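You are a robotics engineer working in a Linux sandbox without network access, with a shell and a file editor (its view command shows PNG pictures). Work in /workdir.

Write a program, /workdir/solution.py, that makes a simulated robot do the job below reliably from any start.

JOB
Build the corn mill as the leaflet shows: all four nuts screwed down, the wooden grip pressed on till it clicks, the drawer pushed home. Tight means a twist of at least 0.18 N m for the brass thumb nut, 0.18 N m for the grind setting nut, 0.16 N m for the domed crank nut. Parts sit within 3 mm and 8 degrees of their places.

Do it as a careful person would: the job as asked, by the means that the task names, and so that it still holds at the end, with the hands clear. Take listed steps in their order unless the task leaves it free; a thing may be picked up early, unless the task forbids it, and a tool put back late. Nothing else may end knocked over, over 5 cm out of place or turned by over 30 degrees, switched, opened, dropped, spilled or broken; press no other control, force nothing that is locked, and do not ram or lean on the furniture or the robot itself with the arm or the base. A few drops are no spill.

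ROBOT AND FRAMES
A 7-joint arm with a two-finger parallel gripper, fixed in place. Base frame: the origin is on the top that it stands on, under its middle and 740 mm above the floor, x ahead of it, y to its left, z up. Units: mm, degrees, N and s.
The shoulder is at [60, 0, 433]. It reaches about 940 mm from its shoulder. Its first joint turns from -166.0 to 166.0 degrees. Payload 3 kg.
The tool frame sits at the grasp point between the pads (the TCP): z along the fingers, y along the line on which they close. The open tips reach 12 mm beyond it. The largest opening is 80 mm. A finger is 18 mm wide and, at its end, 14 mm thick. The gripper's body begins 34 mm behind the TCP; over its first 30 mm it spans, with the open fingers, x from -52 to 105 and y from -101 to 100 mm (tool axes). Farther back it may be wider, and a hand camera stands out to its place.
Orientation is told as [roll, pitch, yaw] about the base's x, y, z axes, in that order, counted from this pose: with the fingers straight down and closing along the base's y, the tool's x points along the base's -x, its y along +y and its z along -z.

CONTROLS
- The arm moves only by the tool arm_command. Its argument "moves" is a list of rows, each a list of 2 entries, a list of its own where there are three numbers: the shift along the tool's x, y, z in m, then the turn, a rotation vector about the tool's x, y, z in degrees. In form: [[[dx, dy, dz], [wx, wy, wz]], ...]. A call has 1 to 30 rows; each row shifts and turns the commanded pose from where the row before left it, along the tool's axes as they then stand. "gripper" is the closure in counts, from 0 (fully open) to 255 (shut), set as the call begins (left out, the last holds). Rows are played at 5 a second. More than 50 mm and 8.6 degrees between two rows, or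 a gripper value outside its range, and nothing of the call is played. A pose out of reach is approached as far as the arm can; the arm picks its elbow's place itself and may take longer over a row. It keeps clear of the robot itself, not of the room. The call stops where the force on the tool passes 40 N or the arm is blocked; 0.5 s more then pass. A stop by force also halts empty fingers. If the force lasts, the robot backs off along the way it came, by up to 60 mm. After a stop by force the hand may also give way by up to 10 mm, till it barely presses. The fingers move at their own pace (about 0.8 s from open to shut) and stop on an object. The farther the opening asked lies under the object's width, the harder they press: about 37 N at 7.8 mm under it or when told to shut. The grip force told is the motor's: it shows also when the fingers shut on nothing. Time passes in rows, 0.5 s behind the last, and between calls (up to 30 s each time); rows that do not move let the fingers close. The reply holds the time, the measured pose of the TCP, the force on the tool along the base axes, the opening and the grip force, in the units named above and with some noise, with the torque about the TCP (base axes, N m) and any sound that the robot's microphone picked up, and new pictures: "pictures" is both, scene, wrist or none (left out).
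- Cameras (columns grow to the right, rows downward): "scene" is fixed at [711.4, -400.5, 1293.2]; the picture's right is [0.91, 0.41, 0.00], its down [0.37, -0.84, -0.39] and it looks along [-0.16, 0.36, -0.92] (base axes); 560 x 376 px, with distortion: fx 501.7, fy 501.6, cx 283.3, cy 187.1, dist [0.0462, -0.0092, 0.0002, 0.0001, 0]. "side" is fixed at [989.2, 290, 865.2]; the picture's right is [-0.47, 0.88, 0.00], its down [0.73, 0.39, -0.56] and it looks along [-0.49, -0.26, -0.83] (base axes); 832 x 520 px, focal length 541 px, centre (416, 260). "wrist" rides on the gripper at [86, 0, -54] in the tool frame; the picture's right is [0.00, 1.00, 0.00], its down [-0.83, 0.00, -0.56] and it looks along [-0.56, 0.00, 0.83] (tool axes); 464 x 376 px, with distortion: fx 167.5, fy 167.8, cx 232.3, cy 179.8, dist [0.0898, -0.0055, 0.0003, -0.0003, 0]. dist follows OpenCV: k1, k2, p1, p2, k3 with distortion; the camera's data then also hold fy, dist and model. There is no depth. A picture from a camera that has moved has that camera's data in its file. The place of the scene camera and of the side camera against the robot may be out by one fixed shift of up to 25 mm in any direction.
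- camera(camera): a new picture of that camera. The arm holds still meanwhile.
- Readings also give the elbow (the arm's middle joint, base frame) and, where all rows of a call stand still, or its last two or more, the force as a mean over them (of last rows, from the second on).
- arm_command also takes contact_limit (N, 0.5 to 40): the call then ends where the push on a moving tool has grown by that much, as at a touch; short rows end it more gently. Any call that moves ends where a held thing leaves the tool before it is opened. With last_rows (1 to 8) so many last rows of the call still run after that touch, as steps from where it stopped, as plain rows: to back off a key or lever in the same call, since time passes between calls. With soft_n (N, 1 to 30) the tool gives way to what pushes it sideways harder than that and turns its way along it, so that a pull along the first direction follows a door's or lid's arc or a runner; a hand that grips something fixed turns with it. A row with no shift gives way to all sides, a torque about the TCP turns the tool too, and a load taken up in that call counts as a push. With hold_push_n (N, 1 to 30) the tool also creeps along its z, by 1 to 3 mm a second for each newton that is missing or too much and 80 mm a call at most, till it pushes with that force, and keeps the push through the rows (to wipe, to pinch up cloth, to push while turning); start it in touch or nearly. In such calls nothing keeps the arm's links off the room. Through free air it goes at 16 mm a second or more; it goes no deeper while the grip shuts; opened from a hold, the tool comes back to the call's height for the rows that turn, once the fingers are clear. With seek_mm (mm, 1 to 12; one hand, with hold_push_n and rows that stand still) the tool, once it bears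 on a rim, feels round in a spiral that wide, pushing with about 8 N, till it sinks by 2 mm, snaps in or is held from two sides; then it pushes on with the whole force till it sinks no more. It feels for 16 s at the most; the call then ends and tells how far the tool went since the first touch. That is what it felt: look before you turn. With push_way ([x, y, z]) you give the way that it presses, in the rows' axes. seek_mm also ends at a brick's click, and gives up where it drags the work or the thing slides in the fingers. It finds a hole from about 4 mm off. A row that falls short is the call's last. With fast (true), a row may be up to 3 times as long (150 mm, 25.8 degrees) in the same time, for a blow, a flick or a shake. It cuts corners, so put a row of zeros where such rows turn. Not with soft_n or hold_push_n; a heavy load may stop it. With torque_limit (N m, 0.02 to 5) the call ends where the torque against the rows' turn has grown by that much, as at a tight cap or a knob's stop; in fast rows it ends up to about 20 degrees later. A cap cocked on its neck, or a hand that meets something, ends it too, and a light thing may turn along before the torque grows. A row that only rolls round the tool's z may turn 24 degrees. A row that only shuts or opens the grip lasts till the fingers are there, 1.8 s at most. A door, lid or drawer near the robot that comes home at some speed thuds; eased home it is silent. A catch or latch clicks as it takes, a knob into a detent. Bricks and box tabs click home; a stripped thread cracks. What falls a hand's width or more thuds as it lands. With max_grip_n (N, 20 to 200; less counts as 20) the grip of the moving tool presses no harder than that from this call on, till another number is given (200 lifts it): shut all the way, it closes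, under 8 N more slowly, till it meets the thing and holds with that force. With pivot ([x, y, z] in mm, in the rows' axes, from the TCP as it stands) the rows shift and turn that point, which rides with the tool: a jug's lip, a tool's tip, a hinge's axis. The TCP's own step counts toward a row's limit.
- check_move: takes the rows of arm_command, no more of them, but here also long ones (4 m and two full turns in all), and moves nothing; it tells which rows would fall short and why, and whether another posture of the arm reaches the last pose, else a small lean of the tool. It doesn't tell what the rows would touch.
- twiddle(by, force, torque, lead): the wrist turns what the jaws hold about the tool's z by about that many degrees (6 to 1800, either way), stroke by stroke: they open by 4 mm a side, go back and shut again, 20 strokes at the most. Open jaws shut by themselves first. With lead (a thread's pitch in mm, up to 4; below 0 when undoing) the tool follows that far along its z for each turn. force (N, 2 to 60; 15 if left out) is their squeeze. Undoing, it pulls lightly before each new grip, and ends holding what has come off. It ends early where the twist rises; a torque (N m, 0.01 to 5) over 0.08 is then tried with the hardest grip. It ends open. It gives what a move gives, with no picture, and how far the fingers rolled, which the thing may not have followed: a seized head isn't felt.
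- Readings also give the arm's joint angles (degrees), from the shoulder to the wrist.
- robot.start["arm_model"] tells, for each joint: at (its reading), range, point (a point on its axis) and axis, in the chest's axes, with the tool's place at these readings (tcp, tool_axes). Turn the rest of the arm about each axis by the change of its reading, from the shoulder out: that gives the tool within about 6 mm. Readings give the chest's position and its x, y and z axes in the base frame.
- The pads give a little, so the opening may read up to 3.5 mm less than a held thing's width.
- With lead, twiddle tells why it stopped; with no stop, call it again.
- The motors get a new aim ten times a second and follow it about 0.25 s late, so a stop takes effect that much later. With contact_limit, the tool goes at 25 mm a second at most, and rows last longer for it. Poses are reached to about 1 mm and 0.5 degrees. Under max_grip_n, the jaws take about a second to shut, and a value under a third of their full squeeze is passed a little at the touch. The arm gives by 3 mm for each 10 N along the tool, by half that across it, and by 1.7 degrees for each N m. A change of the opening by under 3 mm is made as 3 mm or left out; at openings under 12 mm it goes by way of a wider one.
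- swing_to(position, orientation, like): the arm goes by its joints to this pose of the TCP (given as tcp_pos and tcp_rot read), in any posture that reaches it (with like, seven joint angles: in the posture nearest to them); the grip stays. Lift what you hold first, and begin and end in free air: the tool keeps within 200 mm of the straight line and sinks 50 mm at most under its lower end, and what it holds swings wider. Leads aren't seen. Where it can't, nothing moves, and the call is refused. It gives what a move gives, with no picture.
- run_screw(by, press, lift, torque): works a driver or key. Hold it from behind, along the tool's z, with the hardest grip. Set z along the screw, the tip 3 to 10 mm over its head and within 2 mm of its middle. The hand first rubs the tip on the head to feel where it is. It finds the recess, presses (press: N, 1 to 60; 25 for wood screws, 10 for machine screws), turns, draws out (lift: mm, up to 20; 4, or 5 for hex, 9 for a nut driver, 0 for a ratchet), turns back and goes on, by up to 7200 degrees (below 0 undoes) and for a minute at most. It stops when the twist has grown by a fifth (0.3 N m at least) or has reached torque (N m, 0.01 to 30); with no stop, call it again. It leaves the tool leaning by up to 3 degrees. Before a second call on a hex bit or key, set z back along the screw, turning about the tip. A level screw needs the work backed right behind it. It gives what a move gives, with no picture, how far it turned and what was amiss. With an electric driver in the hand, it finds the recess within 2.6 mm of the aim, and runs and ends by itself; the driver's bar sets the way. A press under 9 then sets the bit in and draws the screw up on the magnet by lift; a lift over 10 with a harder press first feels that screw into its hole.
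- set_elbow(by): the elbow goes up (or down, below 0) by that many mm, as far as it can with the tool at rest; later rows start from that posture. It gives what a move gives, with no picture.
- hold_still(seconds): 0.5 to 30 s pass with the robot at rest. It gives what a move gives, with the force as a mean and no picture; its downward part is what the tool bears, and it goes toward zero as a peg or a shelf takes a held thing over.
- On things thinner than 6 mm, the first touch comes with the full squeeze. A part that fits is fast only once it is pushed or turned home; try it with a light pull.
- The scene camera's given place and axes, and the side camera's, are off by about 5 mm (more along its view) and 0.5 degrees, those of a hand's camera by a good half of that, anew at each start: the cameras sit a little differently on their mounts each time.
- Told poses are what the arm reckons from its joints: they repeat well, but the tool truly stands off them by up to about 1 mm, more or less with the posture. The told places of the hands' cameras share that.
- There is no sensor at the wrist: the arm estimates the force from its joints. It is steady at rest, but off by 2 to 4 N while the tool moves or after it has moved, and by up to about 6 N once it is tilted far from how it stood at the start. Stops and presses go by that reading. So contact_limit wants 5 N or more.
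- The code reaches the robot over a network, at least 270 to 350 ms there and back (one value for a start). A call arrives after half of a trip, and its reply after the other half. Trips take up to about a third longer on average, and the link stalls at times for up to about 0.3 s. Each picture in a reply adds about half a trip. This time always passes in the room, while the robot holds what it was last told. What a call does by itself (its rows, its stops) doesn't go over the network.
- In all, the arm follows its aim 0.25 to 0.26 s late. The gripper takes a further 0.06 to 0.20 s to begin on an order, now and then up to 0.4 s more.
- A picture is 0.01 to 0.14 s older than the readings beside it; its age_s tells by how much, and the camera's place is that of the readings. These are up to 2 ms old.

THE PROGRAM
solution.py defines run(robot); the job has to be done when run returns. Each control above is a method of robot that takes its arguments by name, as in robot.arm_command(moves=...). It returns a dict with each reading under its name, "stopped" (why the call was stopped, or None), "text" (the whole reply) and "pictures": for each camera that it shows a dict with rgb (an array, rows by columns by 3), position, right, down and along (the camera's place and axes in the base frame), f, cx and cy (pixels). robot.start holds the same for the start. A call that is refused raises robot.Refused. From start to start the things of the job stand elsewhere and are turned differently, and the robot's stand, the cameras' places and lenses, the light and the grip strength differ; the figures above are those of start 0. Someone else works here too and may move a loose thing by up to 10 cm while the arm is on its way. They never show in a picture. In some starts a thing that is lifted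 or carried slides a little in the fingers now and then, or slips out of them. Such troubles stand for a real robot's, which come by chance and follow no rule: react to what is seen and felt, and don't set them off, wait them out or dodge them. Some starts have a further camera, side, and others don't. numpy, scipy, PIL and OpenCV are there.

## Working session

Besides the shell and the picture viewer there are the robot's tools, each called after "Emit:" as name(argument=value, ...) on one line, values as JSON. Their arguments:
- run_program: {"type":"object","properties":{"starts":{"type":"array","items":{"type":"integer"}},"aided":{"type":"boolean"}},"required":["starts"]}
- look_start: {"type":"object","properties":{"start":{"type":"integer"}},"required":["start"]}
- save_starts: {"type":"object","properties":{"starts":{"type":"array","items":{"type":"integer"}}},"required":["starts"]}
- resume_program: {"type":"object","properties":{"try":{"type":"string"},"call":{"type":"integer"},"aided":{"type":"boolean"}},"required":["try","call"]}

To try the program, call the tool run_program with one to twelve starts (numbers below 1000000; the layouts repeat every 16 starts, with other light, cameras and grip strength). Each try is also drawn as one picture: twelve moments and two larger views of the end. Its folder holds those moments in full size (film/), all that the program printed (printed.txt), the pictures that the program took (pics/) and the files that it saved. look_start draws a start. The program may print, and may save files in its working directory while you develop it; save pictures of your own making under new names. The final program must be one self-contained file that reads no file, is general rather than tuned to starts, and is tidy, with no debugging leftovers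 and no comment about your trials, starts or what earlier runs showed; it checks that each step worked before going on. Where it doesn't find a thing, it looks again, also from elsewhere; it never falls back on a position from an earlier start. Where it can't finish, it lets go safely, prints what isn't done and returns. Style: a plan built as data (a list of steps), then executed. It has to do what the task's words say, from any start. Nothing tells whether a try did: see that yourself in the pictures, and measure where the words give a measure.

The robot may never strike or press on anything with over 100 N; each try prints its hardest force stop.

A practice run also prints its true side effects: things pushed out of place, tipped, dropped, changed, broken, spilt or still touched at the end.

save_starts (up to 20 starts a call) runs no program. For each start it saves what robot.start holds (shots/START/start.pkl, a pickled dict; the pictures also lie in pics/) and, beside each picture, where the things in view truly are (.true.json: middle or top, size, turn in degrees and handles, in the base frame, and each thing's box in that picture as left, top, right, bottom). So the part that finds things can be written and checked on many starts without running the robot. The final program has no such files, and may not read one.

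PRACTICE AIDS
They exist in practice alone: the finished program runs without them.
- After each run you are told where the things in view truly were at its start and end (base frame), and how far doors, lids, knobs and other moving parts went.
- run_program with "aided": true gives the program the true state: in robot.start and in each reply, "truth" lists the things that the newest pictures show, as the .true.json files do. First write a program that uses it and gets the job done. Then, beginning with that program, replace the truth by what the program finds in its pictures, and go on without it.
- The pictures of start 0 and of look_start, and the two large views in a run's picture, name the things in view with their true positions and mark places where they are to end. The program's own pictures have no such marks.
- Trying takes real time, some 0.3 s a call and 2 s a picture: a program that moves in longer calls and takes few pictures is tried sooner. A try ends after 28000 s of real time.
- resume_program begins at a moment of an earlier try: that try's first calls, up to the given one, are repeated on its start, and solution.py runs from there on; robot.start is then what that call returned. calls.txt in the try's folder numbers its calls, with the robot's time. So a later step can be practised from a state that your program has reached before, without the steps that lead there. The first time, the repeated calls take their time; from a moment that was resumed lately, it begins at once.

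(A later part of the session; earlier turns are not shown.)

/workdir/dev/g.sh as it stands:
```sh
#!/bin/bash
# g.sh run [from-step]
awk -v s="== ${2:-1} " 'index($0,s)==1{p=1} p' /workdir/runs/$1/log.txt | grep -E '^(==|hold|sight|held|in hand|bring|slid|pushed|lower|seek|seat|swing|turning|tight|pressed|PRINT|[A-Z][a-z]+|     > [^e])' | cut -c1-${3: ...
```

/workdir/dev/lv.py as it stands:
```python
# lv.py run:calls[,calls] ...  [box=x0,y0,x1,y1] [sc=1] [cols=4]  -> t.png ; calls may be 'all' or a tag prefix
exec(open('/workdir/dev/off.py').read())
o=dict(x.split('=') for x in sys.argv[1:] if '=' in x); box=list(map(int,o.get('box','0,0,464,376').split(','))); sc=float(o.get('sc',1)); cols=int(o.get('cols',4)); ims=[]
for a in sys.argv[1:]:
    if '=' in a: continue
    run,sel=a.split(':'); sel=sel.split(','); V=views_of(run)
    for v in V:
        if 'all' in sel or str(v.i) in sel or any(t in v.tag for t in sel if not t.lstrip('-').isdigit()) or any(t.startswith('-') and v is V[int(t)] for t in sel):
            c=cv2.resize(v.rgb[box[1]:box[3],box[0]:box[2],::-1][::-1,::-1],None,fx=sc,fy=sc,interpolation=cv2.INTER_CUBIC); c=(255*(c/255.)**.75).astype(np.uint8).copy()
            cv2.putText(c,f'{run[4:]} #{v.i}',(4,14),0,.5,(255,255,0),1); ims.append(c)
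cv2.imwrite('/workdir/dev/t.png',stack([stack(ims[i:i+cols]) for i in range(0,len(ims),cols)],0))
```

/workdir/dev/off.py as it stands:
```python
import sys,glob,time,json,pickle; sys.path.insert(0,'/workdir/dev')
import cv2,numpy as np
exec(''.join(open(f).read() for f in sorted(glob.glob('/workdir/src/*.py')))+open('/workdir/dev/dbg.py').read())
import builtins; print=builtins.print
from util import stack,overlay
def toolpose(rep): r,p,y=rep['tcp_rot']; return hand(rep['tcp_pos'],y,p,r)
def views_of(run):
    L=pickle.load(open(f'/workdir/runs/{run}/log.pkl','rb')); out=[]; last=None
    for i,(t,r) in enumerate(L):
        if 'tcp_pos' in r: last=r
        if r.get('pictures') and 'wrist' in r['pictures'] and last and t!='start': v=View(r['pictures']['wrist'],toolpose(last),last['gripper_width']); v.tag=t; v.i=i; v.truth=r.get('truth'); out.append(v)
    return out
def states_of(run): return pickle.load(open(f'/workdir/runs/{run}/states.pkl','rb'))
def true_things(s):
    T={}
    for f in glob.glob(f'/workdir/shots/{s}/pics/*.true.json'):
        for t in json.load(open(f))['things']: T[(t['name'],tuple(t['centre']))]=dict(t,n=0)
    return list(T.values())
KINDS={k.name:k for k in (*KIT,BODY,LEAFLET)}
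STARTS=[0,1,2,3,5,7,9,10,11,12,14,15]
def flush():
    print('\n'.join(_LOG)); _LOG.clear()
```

View /workdir/dev/t.png

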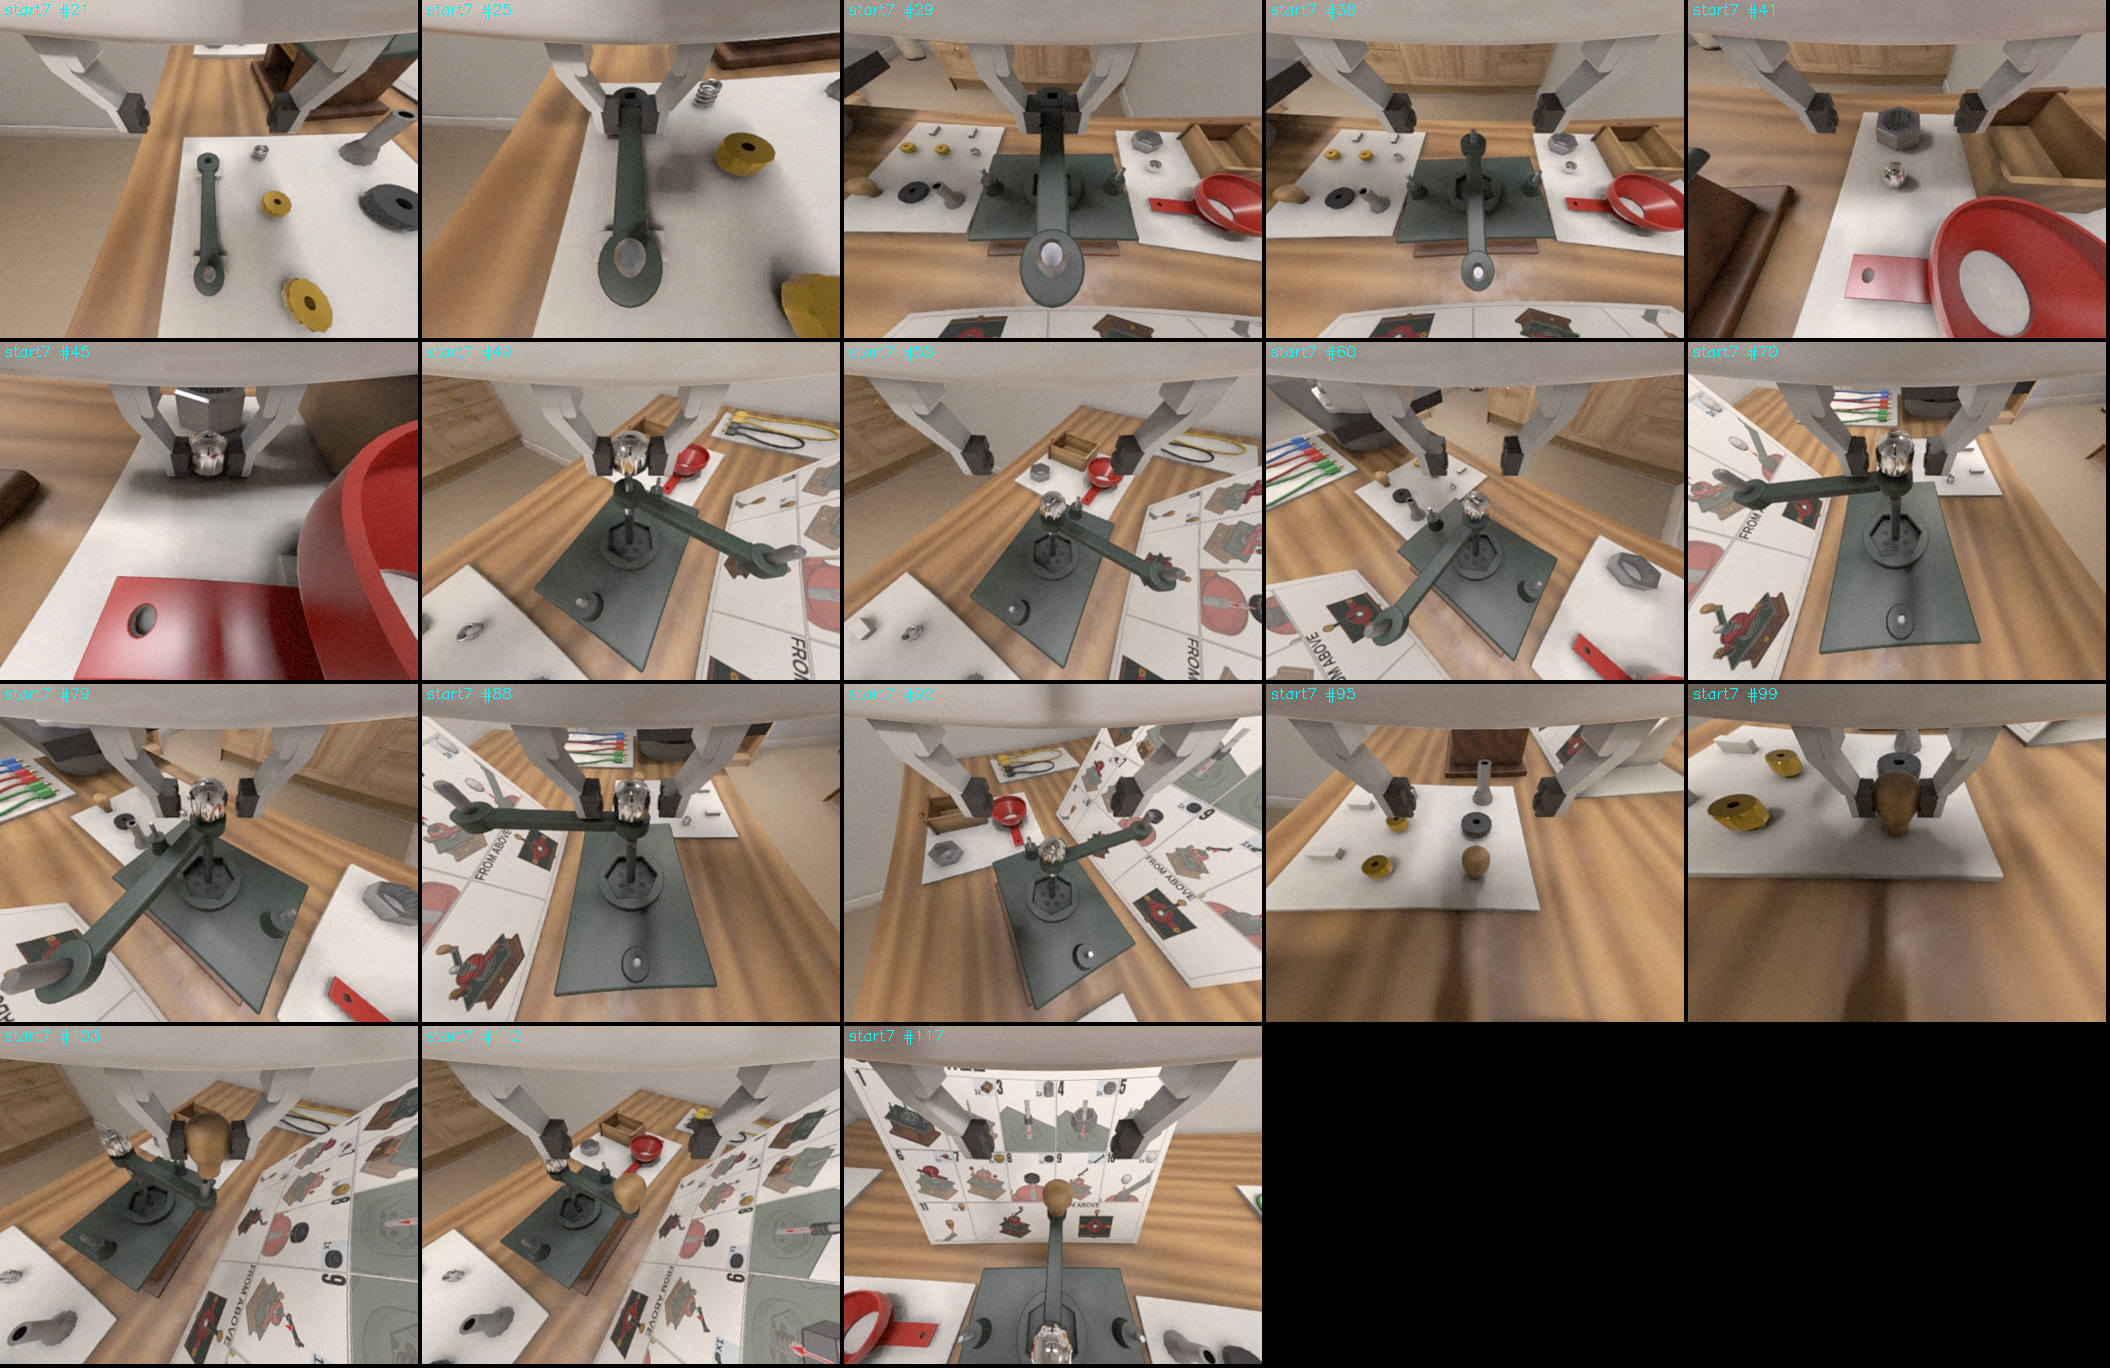

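```bash
cd /workdir && dev/g.sh 016_start9 6 | grep -v -E "fingers rolled: 180|strokes: [23]$"; awk 'index($0,"== 8 ")==1{p=1} p' runs/016_start9/log.txt | grep -E "^#" | cut -c1-200 | head -20
```

```text
== 6 put the hopper on its studs cpu14
hold 22 11 [760.0,-12.0,57.0,98.0,0.0,0.0] 0.0
sight hopper 0.71 0.65 [1.1,0.6,0.0,0.0,0.0,0.2] TRUE[-1.0,1.1,0.0] y-0
held [0.0,0.3,-0.1,0.0,0.0,0.2]
bring 4 14.0 [496.0,-15.0,161.0,114.0,0.0,0.0]
sight mill 0.69 [-0.1,0.0,0.0,0.0,0.0,0.0] TRUE[-0.6,0.6,0.0] y0
in hand 0.77 [1.0,0.5,0.9,-0.2,-0.2,0.3] TRUE[-1.3,0.8,-0.4] y0 TRUE[-0.4,1.4,-1.3] y-0
lower [-0.2,-0.2,14.5,0.1,0.2,-0.2]
sight mill 0.77 [0.1,0.0,0.0,0.0,0.0,0.0] TRUE[-0.5,0.7,0.0] y0
seat hopper 0.77 [0.2,-0.3,0.4,-0.0,0.1,-0.2] TRUE[-0.3,1.6,0.0] y0
== 7 set the first thumb nut on its stud cpu15
hold 49 5 [283.0,-5.0,24.0,35.0,0.0,0.0] 0.0
sight thumb nut 0.64 0.51 [-1.1,1.9,0.0,0.0,0.0,0.0] TRUE[0.0,-0.3,0.0]
held [-0.1,-0.1,-0.2,-0.3,0.1,-0.0]
bring 1 0.0 [461.0,-17.0,131.0,56.0,0.0,0.0]
sight mill 0.55 [-0.5,-0.8,0.0,0.0,0.0,0.2] TRUE[-0.9,-0.2,0.0] y-0
in hand 0.65 [0.2,-0.0,-0.0,0.0,-0.1,-0.0] TRUE[0.9,1.6,0.4] TRUE[0.6,1.6,0.4]
     > stopped in row 20: the force on the tool changed by as much as was asked; the commanded pose now lies on the row's line,as far along as the tool got
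lower [0.2,0.4,10.1,0.1,-0.2,0.1]
     > the tool went since the first touch: [-1.0,0.1,-9.9]
     > stopped in row 3: it sank and bears again,or is held from two sides; the commanded pose is now the measured one
seek [-1.0,-0.0,0.0,0.1,-0.2,0.0]
sight mill 0.55 [-0.0,0.0,0.0,0.0,0.0,-0.0] TRUE[-0.9,-0.2,0.0] y-0
seat thumb nut 0.55 [-0.2,-0.0,-0.9,-0.4,-0.4,-0.0] TRUE[-0.6,0.8,0.0]
== 8 screw the first thumb nut down cpu18
swing 234 105
sight mill 0.57 [-0.3,0.8,0.0,0.0,0.0,-0.2] TRUE[-1.3,0.5,0.0] y0
     > fingers rolled: 105.0
     > fingers rolled: 105.0
     > fingers rolled: 105.0
     > fingers rolled: 105.0
turning 3 [('brass',[160.0,176.0],-172.0),('brass',[114.0,130.0],128.0)]
     > fingers rolled: 105.0
     > fingers rolled: 105.0
     > fingers rolled: 105.0
     > fingers rolled: 105.0
turning 7 [('brass',[160.0,176.0],-172.0),('brass',[113.0,129.0],67.0)]
     > fingers rolled: 105.0
     > fingers rolled: 105.0
     > fingers rolled: 105.0
     > fingers rolled: 105.0
turning 11 [('brass',[160.0,176.0],-172.0),('brass',[112.0,128.0],6.0)]
     > fingers rolled: 105.0
     > fingers rolled: 105.0
     > fingers rolled: 105.0
     > fingers rolled: 105.0
turning 15 [('brass',[160.0,176.0],-172.0),('brass',[110.0,126.0],-56.0)]
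     > fingers rolled: 105.0
     > fingers rolled: 105.0
     > fingers rolled: 105.0
     > fingers rolled: 105.0
turning 19 [('brass',[160.0,176.0],-172.0),('brass',[109.0,125.0],-117.0)]
     > fingers rolled: 105.0
     > fingers rolled: 97.0
     > strokes: 4
     > stopped: the twist at the wrist rose to the torque asked for
tight after 21
sight mill 0.51 [1.0,-0.9,0.0,0.0,0.0,-0.0] TRUE[-0.2,-0.3,0.0] y0
seat thumb nut 0.7 [0.1,0.0,-0.7,-0.2,0.2,0.0] TRUE[-0.8,0.4,0.0]
== 9 set the second thumb nut on its stud cpu20
hold 50 8 [213.0,-6.0,24.0,36.0,0.0,0.0] 0.0
sight thumb nut 0.71 0.55 [-3.0,0.9,0.0,0.0,0.0,0.0] TRUE[1.7,1.2,0.0]
held [-1.9,-1.1,-1.7,0.3,-0.4,-0.5]
bring 3 0.0 [616.0,-10.0,133.0,49.0,-0.0,0.0]
sight mill 0.52 [0.5,0.7,0.0,0.0,0.0,-0.4] TRUE[0.2,0.4,0.0] y1
in hand 0.65 [0.2,-0.0,0.2,-0.3,1.0,0.0] TRUE[1.5,1.9,-0.0] tilt1 TRUE[1.3,1.9,-0.2] tilt1
     > stopped in row 19: the force on the tool changed by as much as was asked; the commanded pose now lies on the row's line,as far along as the tool got
lower [4.8,2.7,10.9,-0.0,0.2,0.4]
     > the tool went since the first touch: [-4.8,-3.7,-7.6]
     > stopped in row 3: it sank and bears again,or is held from two sides; the commanded pose is now the measured one
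seek [-0.1,-0.2,3.0,-0.1,0.3,0.5]
     > stopped in row 2: the force on the tool changed by as much as was asked; the commanded pose now lies on the row's line,as far along as the tool got
lower [-0.2,-0.1,3.0,-0.1,0.3,0.5]
     > the tool went since the first touch: [-1.1,-0.5,-3.9]
     > stopped in row 3: it sank and bears again,or is held from two sides; the commanded pose is now the measured one
seek [-1.3,-0.6,-0.6,-0.2,0.5,0.4]
sight mill 0.72 [0.7,0.4,0.0,0.0,0.0,0.3] TRUE[0.9,0.9,0.0] y0
seat thumb nut 0.68 [0.1,-0.6,-0.4,-0.3,0.3,0.0] TRUE[0.9,1.3,0.0]
== 10 screw the second thumb nut down cpu22
swing 16 70
sight mill 0.64 [-0.6,-0.1,0.0,0.0,0.0,-0.3] TRUE[0.2,0.7,0.0] y1
     > fingers rolled: 70.0
     > fingers rolled: 70.0
     > fingers rolled: 70.0
     > fingers rolled: 70.0
turning 3 [('brass',[160.0,176.0],-172.0),('brass',[159.0,175.0],-172.0),('brass',[109.0,125.0],152.0),('brass',[114.0,130.0],-102.0)]
     > fingers rolled: 70.0
     > fingers rolled: 70.0
     > fingers rolled: 70.0
     > fingers rolled: 70.0
turning 7 [('brass',[160.0,176.0],-172.0),('brass',[159.0,175.0],-172.0),('brass',[109.0,125.0],151.0),('brass',[113.0,129.0],-36.0)]
     > fingers rolled: 70.0
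     > fingers rolled: 70.0
     > fingers rolled: 70.0
     > fingers rolled: 70.0
turning 11 [('brass',[160.0,176.0],-172.0),('brass',[159.0,175.0],-172.0),('brass',[109.0,125.0],151.0),('brass',[113.0,129.0],31.0)]
     > fingers rolled: 70.0
     > fingers rolled: 70.0
     > fingers rolled: 70.0
     > fingers rolled: 70.0
turning 15 [('brass',[160.0,176.0],-172.0),('brass',[159.0,175.0],-172.0),('brass',[109.0,125.0],151.0),('brass',[112.0,128.0],107.0)]
     > fingers rolled: 70.0
     > fingers rolled: 70.0
     > fingers rolled: 70.0
     > fingers rolled: 70.0
turning 19 [('brass',[160.0,176.0],-172.0),('brass',[159.0,175.0],-172.0),('brass',[109.0,125.0],151.0),('brass',[111.0,127.0],180.0)]
     > fingers rolled: 70.0
     > fingers rolled: 70.0
     > fingers rolled: 70.0
     > fingers rolled: 70.0
turning 23 [('brass',[160.0,176.0],-172.0),('brass',[159.0,175.0],-172.0),('brass',[109.0,125.0],151.0),('brass',[110.0,126.0],-108.0)]
     > fingers rolled: 70.0
     > fingers rolled: 70.0
     > fingers rolled: 70.0
     > fingers rolled: 70.0
turning 27 [('brass',[160.0,176.0],-172.0),('brass',[159.0,175.0],-172.0),('brass',[109.0,125.0],151.0),('brass',[109.0,125.0],-38.0)]
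     > fingers rolled: 70.0
     > fingers rolled: 70.0
     > fingers rolled: 11.0
     > stopped: the twist at the wrist rose to the torque asked for
tight after 30
sight mill 0.4 [3.1,-1.1,0.0,0.0,0.0,-0.6] TRUE[-3.6,2.0,0.0] y0
seat thumb nut 0.69 [0.5,-0.9,2.5,0.1,1.2,-0.0] TRUE[-3.7,1.7,0.0]
#55 arm11 gripper=134 t121 p[501.7,-133.3,173.8] r[0.1,-0.1,63.1] F[-0.4,1.3,-0.3] M-0.06 w38.4 g0.2 j7 -67 ez711
#56 camera camera=wrist
#57 arm13 contact_limit=8 t126 p[502.0,-134.6,125.0] r[-0.1,-0.3,63.1] F[-2.5,-1.5,1.0] M-0.07 w38.2 g0.1 j7 -60 ez683
#58 twi0 by=105 lead=1.0 torque=0.24 t134 p[501.3,-133.9,124.5] r[0.0,-0.1,-42.0] F[0.0,-1.3,-1.0] M0.27 w40.9 g0.0 j7 20 ez687
#59 arm14  t137 p[501.2,-134.8,124.8] r[0.1,0.2,63.3] F[-0.1,-0.8,-0.3] M-0.04 w40.8 g0.0 j7 -62 ez684
#60 twi0 by=105 lead=1.0 torque=0.24 t145 p[499.2,-133.1,124.9] r[0.1,0.1,-41.5] F[1.1,-0.2,-0.3] M-0.01 w40.6 g0.0 j7 19 ez687
#61 arm14  t149 p[501.4,-134.8,124.3] r[-0.2,0.3,63.0] F[-2.0,-0.7,0.7] M-0.05 w40.4 g0.1 j7 -62 ez684
#62 twi0 by=105 lead=1.0 torque=0.24 t157 p[500.9,-133.7,124.4] r[0.1,-0.1,-42.2] F[0.8,-0.1,-1.7] M-0.01 w40.9 g0.1 j7 19 ez687
#63 arm14  t160 p[501.4,-134.9,124.1] r[-0.1,0.0,63.1] F[-1.2,-1.4,-0.5] M-0.05 w40.6 g0.2 j7 -63 ez684
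#64 twi0 by=105 lead=1.0 torque=0.24 t168 p[500.7,-133.3,123.8] r[-0.1,0.0,-41.7] F[1.4,-0.7,-0.6] M0.2 w40.6 g0.1 j7 18 ez686
#65 arm14  t172 p[501.8,-135.7,124.1] r[0.1,0.2,63.2] F[-2.5,-1.3,-0.6] M-0.12 w40.3 g0.1 j7 -64 ez684
#66 camera camera=wrist
#67 twi0 by=105 lead=1.0 torque=0.24 t180 p[500.1,-132.8,124.4] r[0.1,-0.2,-42.2] F[0.5,-0.9,-3.0] M0.1 w40.9 g0.1 j7 18 ez687
#68 arm14  t184 p[501.3,-135.2,124.1] r[0.0,0.1,63.3] F[-2.0,-1.6,1.6] M0.04 w40.6 g0.0 j7 -64 ez684
#69 twi0 by=105 lead=1.0 torque=0.24 t192 p[500.8,-133.8,123.5] r[0.0,0.0,-42.0] F[0.0,0.0,-1.8] M0.13 w40.5 g0.1 j7 18 ez686
#70 arm14  t196 p[501.1,-135.0,124.9] r[0.0,0.1,63.3] F[-1.0,-1.6,-1.5] M0.02 w40.3 g0.0 j7 -64 ez684
#71 twi0 by=105 lead=1.0 torque=0.24 t204 p[500.5,-133.3,124.6] r[-0.1,0.0,-41.5] F[0.3,-0.6,-0.1] M0.03 w40.9 g0.0 j7 18 ez686
#72 arm14  t207 p[501.7,-135.3,124.3] r[0.1,0.2,62.8] F[-1.6,-2.1,0.0] M-0.19 w40.9 g0.0 j7 -64 ez684
#73 twi0 by=105 lead=1.0 torque=0.24 t216 p[500.9,-133.4,124.2] r[0.0,-0.1,-42.1] F[1.3,-1.4,-0.7] M0.1 w39.5 g0.0 j7 18 ez686
#74 arm14  t219 p[501.2,-134.8,124.0] r[0.0,0.2,63.1] F[-2.0,-2.2,0.9] M-0.07 w39.2 g0.1 j7 -64 ez684
```

```bash
cd /workdir && python3 dev/lv.py "016_start7:41,45,49,58,70,88" "016_start15:-2,-1" box=162,170,302,290 sc=3.4 cols=4
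```

```text
(no output)
```

View /workdir/dev/t.png

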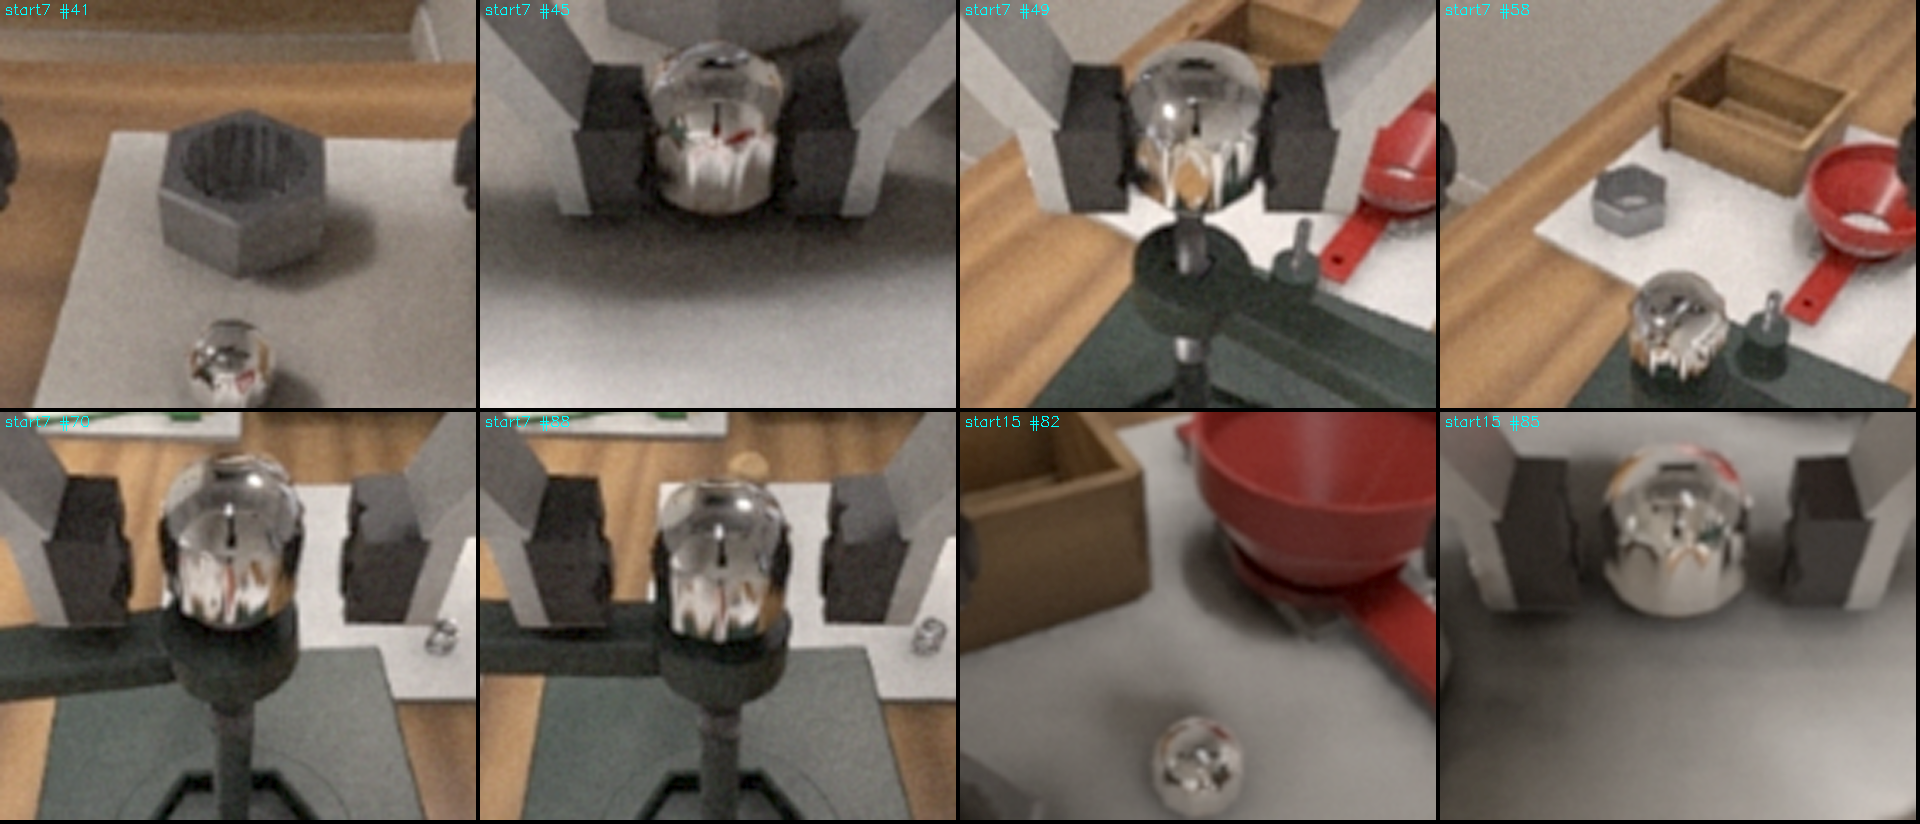

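```bash
cd /workdir && awk 'index($0,"== 9 ")==1{p=1} p' runs/016_start9/log.txt | cut -c1-200 | head -34; echo;  awk 'index($0,"== 14 ")==1{p=1} p' runs/016_start7/log.txt | cut -c1-200 | head -22; echo; awk 'index($0,"== 14 ")==1{p=1} p' runs/016_start15/log.txt | cut -c1-200 | head -14
```

```text
== 9 set the second thumb nut on its stud cpu20
#109 check_move 
     > every row is in reach
hold 50 8 [213.0,-6.0,24.0,36.0,0.0,0.0] 0.0
#110 arm24 gripper=0 t412 p[275.7,-22.6,95.8] r[0.1,0.3,30.5] F[-0.8,0.2,-0.6] M0.0 w79.5 g0.1 j7 -112 ez650
landed [3.4,-0.5,1.8] [-0.1,0.3,-0.5]
#111 camera camera=wrist
sight thumb nut 0.71 0.55 [-3.0,0.9,0.0,0.0,0.0,0.0] TRUE[1.7,1.2,0.0]
#112 arm2 gripper=134 t415 p[271.9,-21.7,70.0] r[0.0,0.5,30.5] F[-1.3,-1.6,-0.1] M-0.04 w38.2 g0.0 j7 -115 ez616
landed [2.6,-0.5,1.0] [0.0,0.5,-0.5]
#113 arm13 contact_limit=8 t418 p[272.1,-21.4,25.8] r[0.0,0.4,30.5] F[1.2,-1.6,-0.7] M0.01 w38.2 g0.1 j7 -117 ez562
#114 arm1 gripper=255 t420 p[272.1,-21.5,25.7] r[0.0,0.5,30.5] F[1.1,-1.3,-0.6] M0.02 w25.3 g26.1 j7 -117 ez562
held [-1.9,-1.1,-1.7,0.3,-0.4,-0.5]
#115 camera camera=wrist
#116 arm9  t423 p[272.1,-21.7,95.1] r[0.0,0.5,30.6] F[1.8,-1.5,-0.3] M-0.18 w25.3 g25.9 j7 -112 ez651
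landed [2.8,-0.4,1.1] [0.0,0.5,-0.6]
#117 check_move 
     > every row is in reach
bring 3 0.0 [616.0,-10.0,133.0,49.0,-0.0,0.0]
#118 arm18  t428 p[671.3,-102.4,176.7] r[0.1,0.7,39.8] F[0.2,0.1,-1.2] M-0.05 w25.3 g25.7 j7 -80 ez595
landed [4.4,4.1,-1.0] [-0.1,0.2,-0.5]
#119 camera camera=wrist
sight mill 0.52 [0.5,0.7,0.0,0.0,0.0,-0.4] TRUE[0.2,0.4,0.0] y1
in hand 0.65 [0.2,-0.0,0.2,-0.3,1.0,0.0] TRUE[1.5,1.9,-0.0] tilt1 TRUE[1.3,1.9,-0.2] tilt1
#120 arm2  t430 p[671.2,-103.9,176.7] r[0.1,0.7,39.3] F[2.1,0.3,-1.7] M-0.06 w25.3 g26.1 j7 -80 ez595
landed [4.6,3.9,-1.0] [-0.1,0.2,-0.4]
#121 arm23 contact_limit=6 t434 p[671.0,-104.4,143.6] r[0.1,0.7,39.3] F[0.4,-0.7,-0.5] M0.07 w25.3 g25.4 j7 -81 ez578
     > stopped in row 19: the force on the tool changed by as much as was asked; the commanded pose now lies on the row's line,as far along as the tool got
lower [4.8,2.7,10.9,-0.0,0.2,0.4]
#122 arm3 hold_push_n=7 seek_mm=3 push_way=[-0.01,0.0,1.0] t442 p[666.6,-108.0,135.7] r[0.1,0.8,39.4] F[0.7,-1.8,1.7] M-0.04 w25.3 g25.9 j7 -81 ez577
     > the tool went since the first touch: [-4.8,-3.7,-7.6]
     > stopped in row 3: it sank and bears again,or is held from two sides; the commanded pose is now the measured one
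seek [-0.1,-0.2,3.0,-0.1,0.3,0.5]
#123 arm2 contact_limit=6 t444 p[666.5,-107.9,135.7] r[0.1,0.8,39.4] F[1.1,-1.8,1.2] M-0.04 w25.3 g26.1 j7 -81 ez577

== 14 set the domed nut on the spindle cpu14
#39 check_move 
     > every row is in reach
hold 11 8 [732.0,-4.0,22.0,94.0,0.0,0.0] 0.0
#40 arm15 gripper=0 t121 p[791.7,-59.5,90.0] r[0.0,0.1,89.4] F[-1.2,-0.5,-0.9] M0.07 w79.6 g0.0 j7 -86 ez507
landed [2.1,-3.1,-2.0] [-0.0,0.1,0.6]
#41 camera camera=wrist
sight domed nut 0.55 0.42 [0.6,2.7,0.0,0.0,0.0,0.0] TRUE[-0.3,-3.3,0.0]
#42 arm2 gripper=140 t123 p[792.4,-57.0,64.9] r[0.0,0.1,89.4] F[-0.6,-0.3,-1.0] M0.04 w36.3 g0.1 j7 -86 ez488
landed [2.1,-3.3,-2.1] [-0.0,0.1,0.6]
#43 arm13 contact_limit=8 t127 p[792.1,-56.8,20.2] r[0.0,0.1,89.4] F[0.2,0.3,1.1] M0.11 w36.3 g0.0 j7 -86 ez450
#44 arm1 gripper=255 t128 p[792.0,-56.8,20.1] r[0.0,0.1,89.4] F[0.0,0.1,1.1] M0.09 w23.4 g26.1 j7 -86 ez450
held [0.0,3.2,1.9,0.1,-0.0,0.6]
#45 camera camera=wrist
#46 arm9  t131 p[792.6,-56.8,89.8] r[0.0,0.1,89.4] F[-1.0,-0.2,-1.3] M-0.03 w23.4 g25.8 j7 -86 ez506
landed [2.3,-3.2,-2.2] [0.0,0.1,0.6]
#47 check_move 
     > every row is in reach
bring 1 0.0 [548.0,-16.0,198.0,48.0,-0.0,0.0]
#48 arm18  t136 p[587.4,-153.2,210.3] r[0.3,0.1,30.9] F[-1.1,-0.8,0.4] M-0.02 w23.4 g26.3 j7 -44 ez699
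landed [1.3,-1.2,-1.8] [-0.3,-0.0,0.5]
#49 camera camera=wrist

== 14 set the domed nut on the spindle cpu19
#80 check_move 
     > every row is in reach
hold 7 9 [721.0,-11.0,22.0,-19.0,0.0,0.0] 0.0
#81 arm17 gripper=0 t202 p[766.6,-131.4,88.7] r[-0.3,0.2,-29.8] F[-1.0,0.4,-1.5] M-0.08 w80.0 g0.0 j7 -7 ez468
landed [-1.8,0.9,-3.3] [0.3,0.2,-0.2]
#82 camera camera=wrist
sight domed nut 0.44 0.44 [2.3,-2.3,0.0,0.0,0.0,0.0] TRUE[-2.7,1.6,0.0]
#83 arm2 gripper=140 t204 p[769.1,-133.9,64.2] r[-0.3,0.2,-29.7] F[-0.6,0.7,-1.2] M0.0 w36.1 g0.0 j7 -7 ez447
landed [-1.6,0.7,-2.8] [0.3,0.2,-0.3]
#84 arm13 contact_limit=8 t207 p[768.6,-133.5,20.7] r[-0.2,0.2,-29.7] F[-0.6,-1.4,0.3] M0.03 w35.9 g0.0 j7 -6 ez419
     > stopped in row 13: the force on the tool changed by as much as was asked; the commanded pose now lies on the row's line,as far along as the tool got
Traceback (most recent call last):
  File "solution.py",line 1253,in run
```

```bash
cd /workdir && grep -E "^X" runs/015_start15/log.txt; grep -E "^(landed|==)" runs/016_start7/log.txt | head -50
```

```text
X warm [5.0,5.0,0.0,0.0,0.0,0.0] [4.7,5.6,-0.5,0.0,-0.1,0.0]
X a [10.47,10.53,0.0,0.0,0.0,0.0] [9.5,11.9,0.18,0.0,0.1,0.0]
X b [10.53,10.47,0.0,0.0,0.0,0.0] [12.1,9.0,0.7,0.0,-0.1,0.0]
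X c [0.0,0.0,0.0,4.47,4.53,4.47] [0.1,-0.1,-0.5,4.62,4.5,4.62]
X d [0.0,0.0,0.0,-4.53,-4.47,-4.53] [0.35,-0.3,0.35,-4.62,-4.5,-4.62]
X [-0.2,-0.7,0.4,-0.1,-0.0,0.1]
X {} -50 [0.7,-0.8,0.3] [-0.1,-0.0,0.1]
X {} -50 [0.8,-1.4,0.8] [-0.1,-0.0,0.1]
X {} 50 [0.8,-0.9,0.5] [-0.1,-0.0,0.1]
X {} 50 [0.4,0.2,-0.5] [-0.1,-0.0,0.1]
X rest [0.3,0.1,-0.5]
X {'contact_limit': 6} -50 [0.6,-0.6,0.5] [-0.1,-0.0,0.1]
X {'contact_limit': 6} -50 [0.6,-1.4,0.4] [-0.1,-0.0,0.1]
X {'contact_limit': 6} 50 [0.4,-1.3,0.7] [-0.1,-0.0,0.1]
X {'contact_limit': 6} 50 [0.7,0.2,0.0] [-0.1,-0.0,0.1]
X rest [0.7,0.1,-0.1]
X {} -50 [0.6,-1.1,-0.1] [-0.1,-0.0,0.1]
X {} -50 [0.7,-1.8,0.6] [-0.1,-0.0,0.1]
X {} 50 [0.6,-0.8,-0.1] [-0.1,-0.0,0.1]
X {} 50 [0.6,0.1,0.2] [-0.1,-0.0,0.1]
X rest [0.6,0.0,0.1]
== 0 find the mill and its parts cpu0
landed [0.2,-0.0,-0.1] [0.1,0.2,0.1]
landed [0.7,-0.0,-0.2] [0.1,0.1,0.2]
landed [0.3,-0.0,0.0] [0.2,0.1,-0.2]
landed [0.2,-0.2,-0.2] [-0.1,-0.1,-0.0]
landed [0.4,-0.3,0.0] [0.0,0.2,-0.0]
landed [0.2,-0.5,0.3] [-0.0,-0.1,-0.2]
landed [-0.1,0.2,-0.1] [-0.1,0.1,0.1]
landed [0.8,0.5,-0.0] [0.0,0.0,0.2]
landed [0.3,-0.2,-0.1] [0.1,0.0,0.0]
== 13 put the crank on the square cpu13
landed [-0.4,-0.2,0.3] [-0.1,-0.1,-0.0]
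landed [0.4,-1.0,0.0] [-0.2,0.1,0.1]
landed [0.5,-0.8,0.3] [-0.2,-0.0,0.1]
landed [0.1,0.5,-0.0] [-0.1,-0.1,0.0]
landed [-0.5,-0.3,-0.2] [0.3,0.0,0.2]
landed [0.5,-0.8,-1.5] [0.0,-0.1,0.7]
== 14 set the domed nut on the spindle cpu14
landed [2.1,-3.1,-2.0] [-0.0,0.1,0.6]
landed [2.1,-3.3,-2.1] [-0.0,0.1,0.6]
landed [2.3,-3.2,-2.2] [0.0,0.1,0.6]
landed [1.3,-1.2,-1.8] [-0.3,-0.0,0.5]
landed [1.2,-1.0,-1.7] [-0.3,-0.0,0.6]
landed [-1.0,-0.1,-0.2] [-0.0,0.0,0.0]
== 15 screw the domed nut down cpu17
landed [-1.2,-0.8,-0.4] [-0.1,0.1,0.1]
landed [0.4,0.3,-0.1] [-0.0,-0.1,0.1]
== 16 set the grip on the crank's pin cpu18
landed [-0.7,1.3,-0.4] [0.4,-0.2,0.3]
landed [-0.4,1.7,-0.4] [0.3,-0.2,0.3]
landed [-0.7,1.5,0.2] [0.3,-0.2,0.3]
landed [-0.6,-0.2,0.1] [0.1,0.2,0.5]
landed [-0.3,0.1,0.3] [0.1,0.2,0.6]
landed [0.3,0.1,-0.3] [-0.0,0.0,0.0]
== 17 press the grip on cpu21
landed [0.4,-0.1,-0.1] [0.2,0.0,0.0]
landed [0.1,-0.2,-0.5] [0.2,0.0,0.0]
landed [0.4,-0.1,-0.2] [0.2,0.0,0.0]
```

```bash
cd /workdir && awk 'index($0,"== 10 ")==1{p=1} p' runs/016_start9/log.txt | grep -E "^(#|landed)" | cut -c1-160 | (head -24; echo ...; tail -14); python3 dev/lv.py "016_start9:second" sc=0.9 cols=5
```

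```text
#129 arm30 gripper=134 t464 p[664.1,-109.1,173.3] r[0.0,-0.2,-155.1] F[0.5,-0.8,-0.4] M-0.06 w38.3 g0.1 j7 -202 ez645
landed [0.0,0.2,-0.7] [-0.0,-0.2,-0.2]
#130 camera camera=wrist
#131 arm13 contact_limit=8 t469 p[664.9,-109.6,123.8] r[0.0,-0.2,-155.1] F[1.6,-0.6,-0.5] M0.13 w38.3 g0.0 j7 -200 ez616
#132 twi0 by=70 lead=1.0 torque=0.24 t476 p[666.9,-107.5,124.3] r[-0.2,0.0,135.0] F[6.3,1.7,-0.7] M0.12 w39.6 g0.0 j7 -135 ez620
#133 arm9  t479 p[662.3,-110.0,123.2] r[0.3,-0.2,-155.5] F[1.8,-1.5,-0.6] M0.06 w40.7 g0.1 j7 -194 ez611
#134 twi0 by=70 lead=1.0 torque=0.24 t487 p[666.7,-104.3,124.8] r[0.0,0.1,134.7] F[12.1,2.4,-3.7] M0.13 w38.8 g0.1 j7 -131 ez618
#135 arm9  t489 p[660.2,-111.8,122.4] r[-0.1,-0.3,-155.1] F[-0.9,-1.8,-1.6] M0.18 w41.0 g0.1 j7 -192 ez606
#136 twi0 by=70 lead=1.0 torque=0.24 t534 p[663.4,-111.9,129.0] r[0.2,-0.2,132.5] F[1.9,-2.4,-2.1] M0.06 w79.8 g0.0 j7 -129 ez621
#137 arm10  t536 p[665.2,-109.3,124.5] r[0.1,0.1,-155.0] F[1.4,0.0,-1.1] M-0.01 w79.8 g0.0 j7 -191 ez603
#138 twi0 by=70 lead=1.0 torque=0.24 t545 p[661.9,-109.9,124.7] r[-0.1,-0.1,134.5] F[0.8,0.5,0.0] M0.1 w39.5 g0.1 j7 -129 ez617
#139 arm9  t548 p[664.7,-109.9,124.3] r[0.2,0.0,-154.8] F[-0.6,-1.7,0.1] M0.06 w39.6 g0.3 j7 -190 ez601
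#140 camera camera=wrist
#141 twi0 by=70 lead=1.0 torque=0.24 t556 p[662.8,-110.5,124.1] r[-0.1,0.1,134.9] F[1.4,0.0,0.4] M0.21 w39.0 g0.0 j7 -129 ez617
#142 arm9  t559 p[664.2,-109.4,124.1] r[0.2,-0.3,-155.1] F[-0.2,-2.5,-0.6] M0.02 w39.0 g0.1 j7 -190 ez600
#143 twi0 by=70 lead=1.0 torque=0.24 t566 p[662.6,-110.5,125.4] r[0.2,0.1,135.0] F[0.1,-1.3,-1.0] M0.06 w40.6 g0.1 j7 -128 ez617
#144 arm9  t569 p[664.7,-110.1,123.3] r[0.2,-0.3,-155.4] F[-0.6,-2.1,-0.8] M-0.06 w40.6 g0.1 j7 -189 ez599
#145 twi0 by=70 lead=1.0 torque=0.24 t576 p[664.2,-112.4,124.2] r[-0.1,-0.2,134.6] F[-0.2,-2.1,-1.2] M0.04 w39.0 g0.2 j7 -128 ez615
#146 arm9  t579 p[664.1,-109.5,124.3] r[0.2,-0.1,-155.2] F[1.4,-0.7,-1.3] M0.13 w39.0 g0.0 j7 -189 ez600
#147 twi0 by=70 lead=1.0 torque=0.24 t587 p[661.8,-111.2,124.8] r[-0.2,0.0,134.8] F[-1.2,-0.8,-2.3] M0.13 w39.4 g0.1 j7 -128 ez616
#148 arm9  t589 p[664.7,-110.0,123.5] r[0.5,-0.2,-155.2] F[1.8,-1.0,-0.1] M0.02 w39.4 g0.2 j7 -189 ez599
#149 camera camera=wrist
#150 twi0 by=70 lead=1.0 torque=0.24 t598 p[662.9,-112.8,124.4] r[0.3,0.2,134.3] F[0.6,0.2,0.2] M-0.09 w39.4 g0.0 j7 -127 ez615
#151 arm9  t600 p[664.6,-109.3,123.9] r[0.1,0.1,-154.6] F[-0.7,-2.6,-0.6] M0.18 w39.4 g0.0 j7 -189 ez598
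...
```

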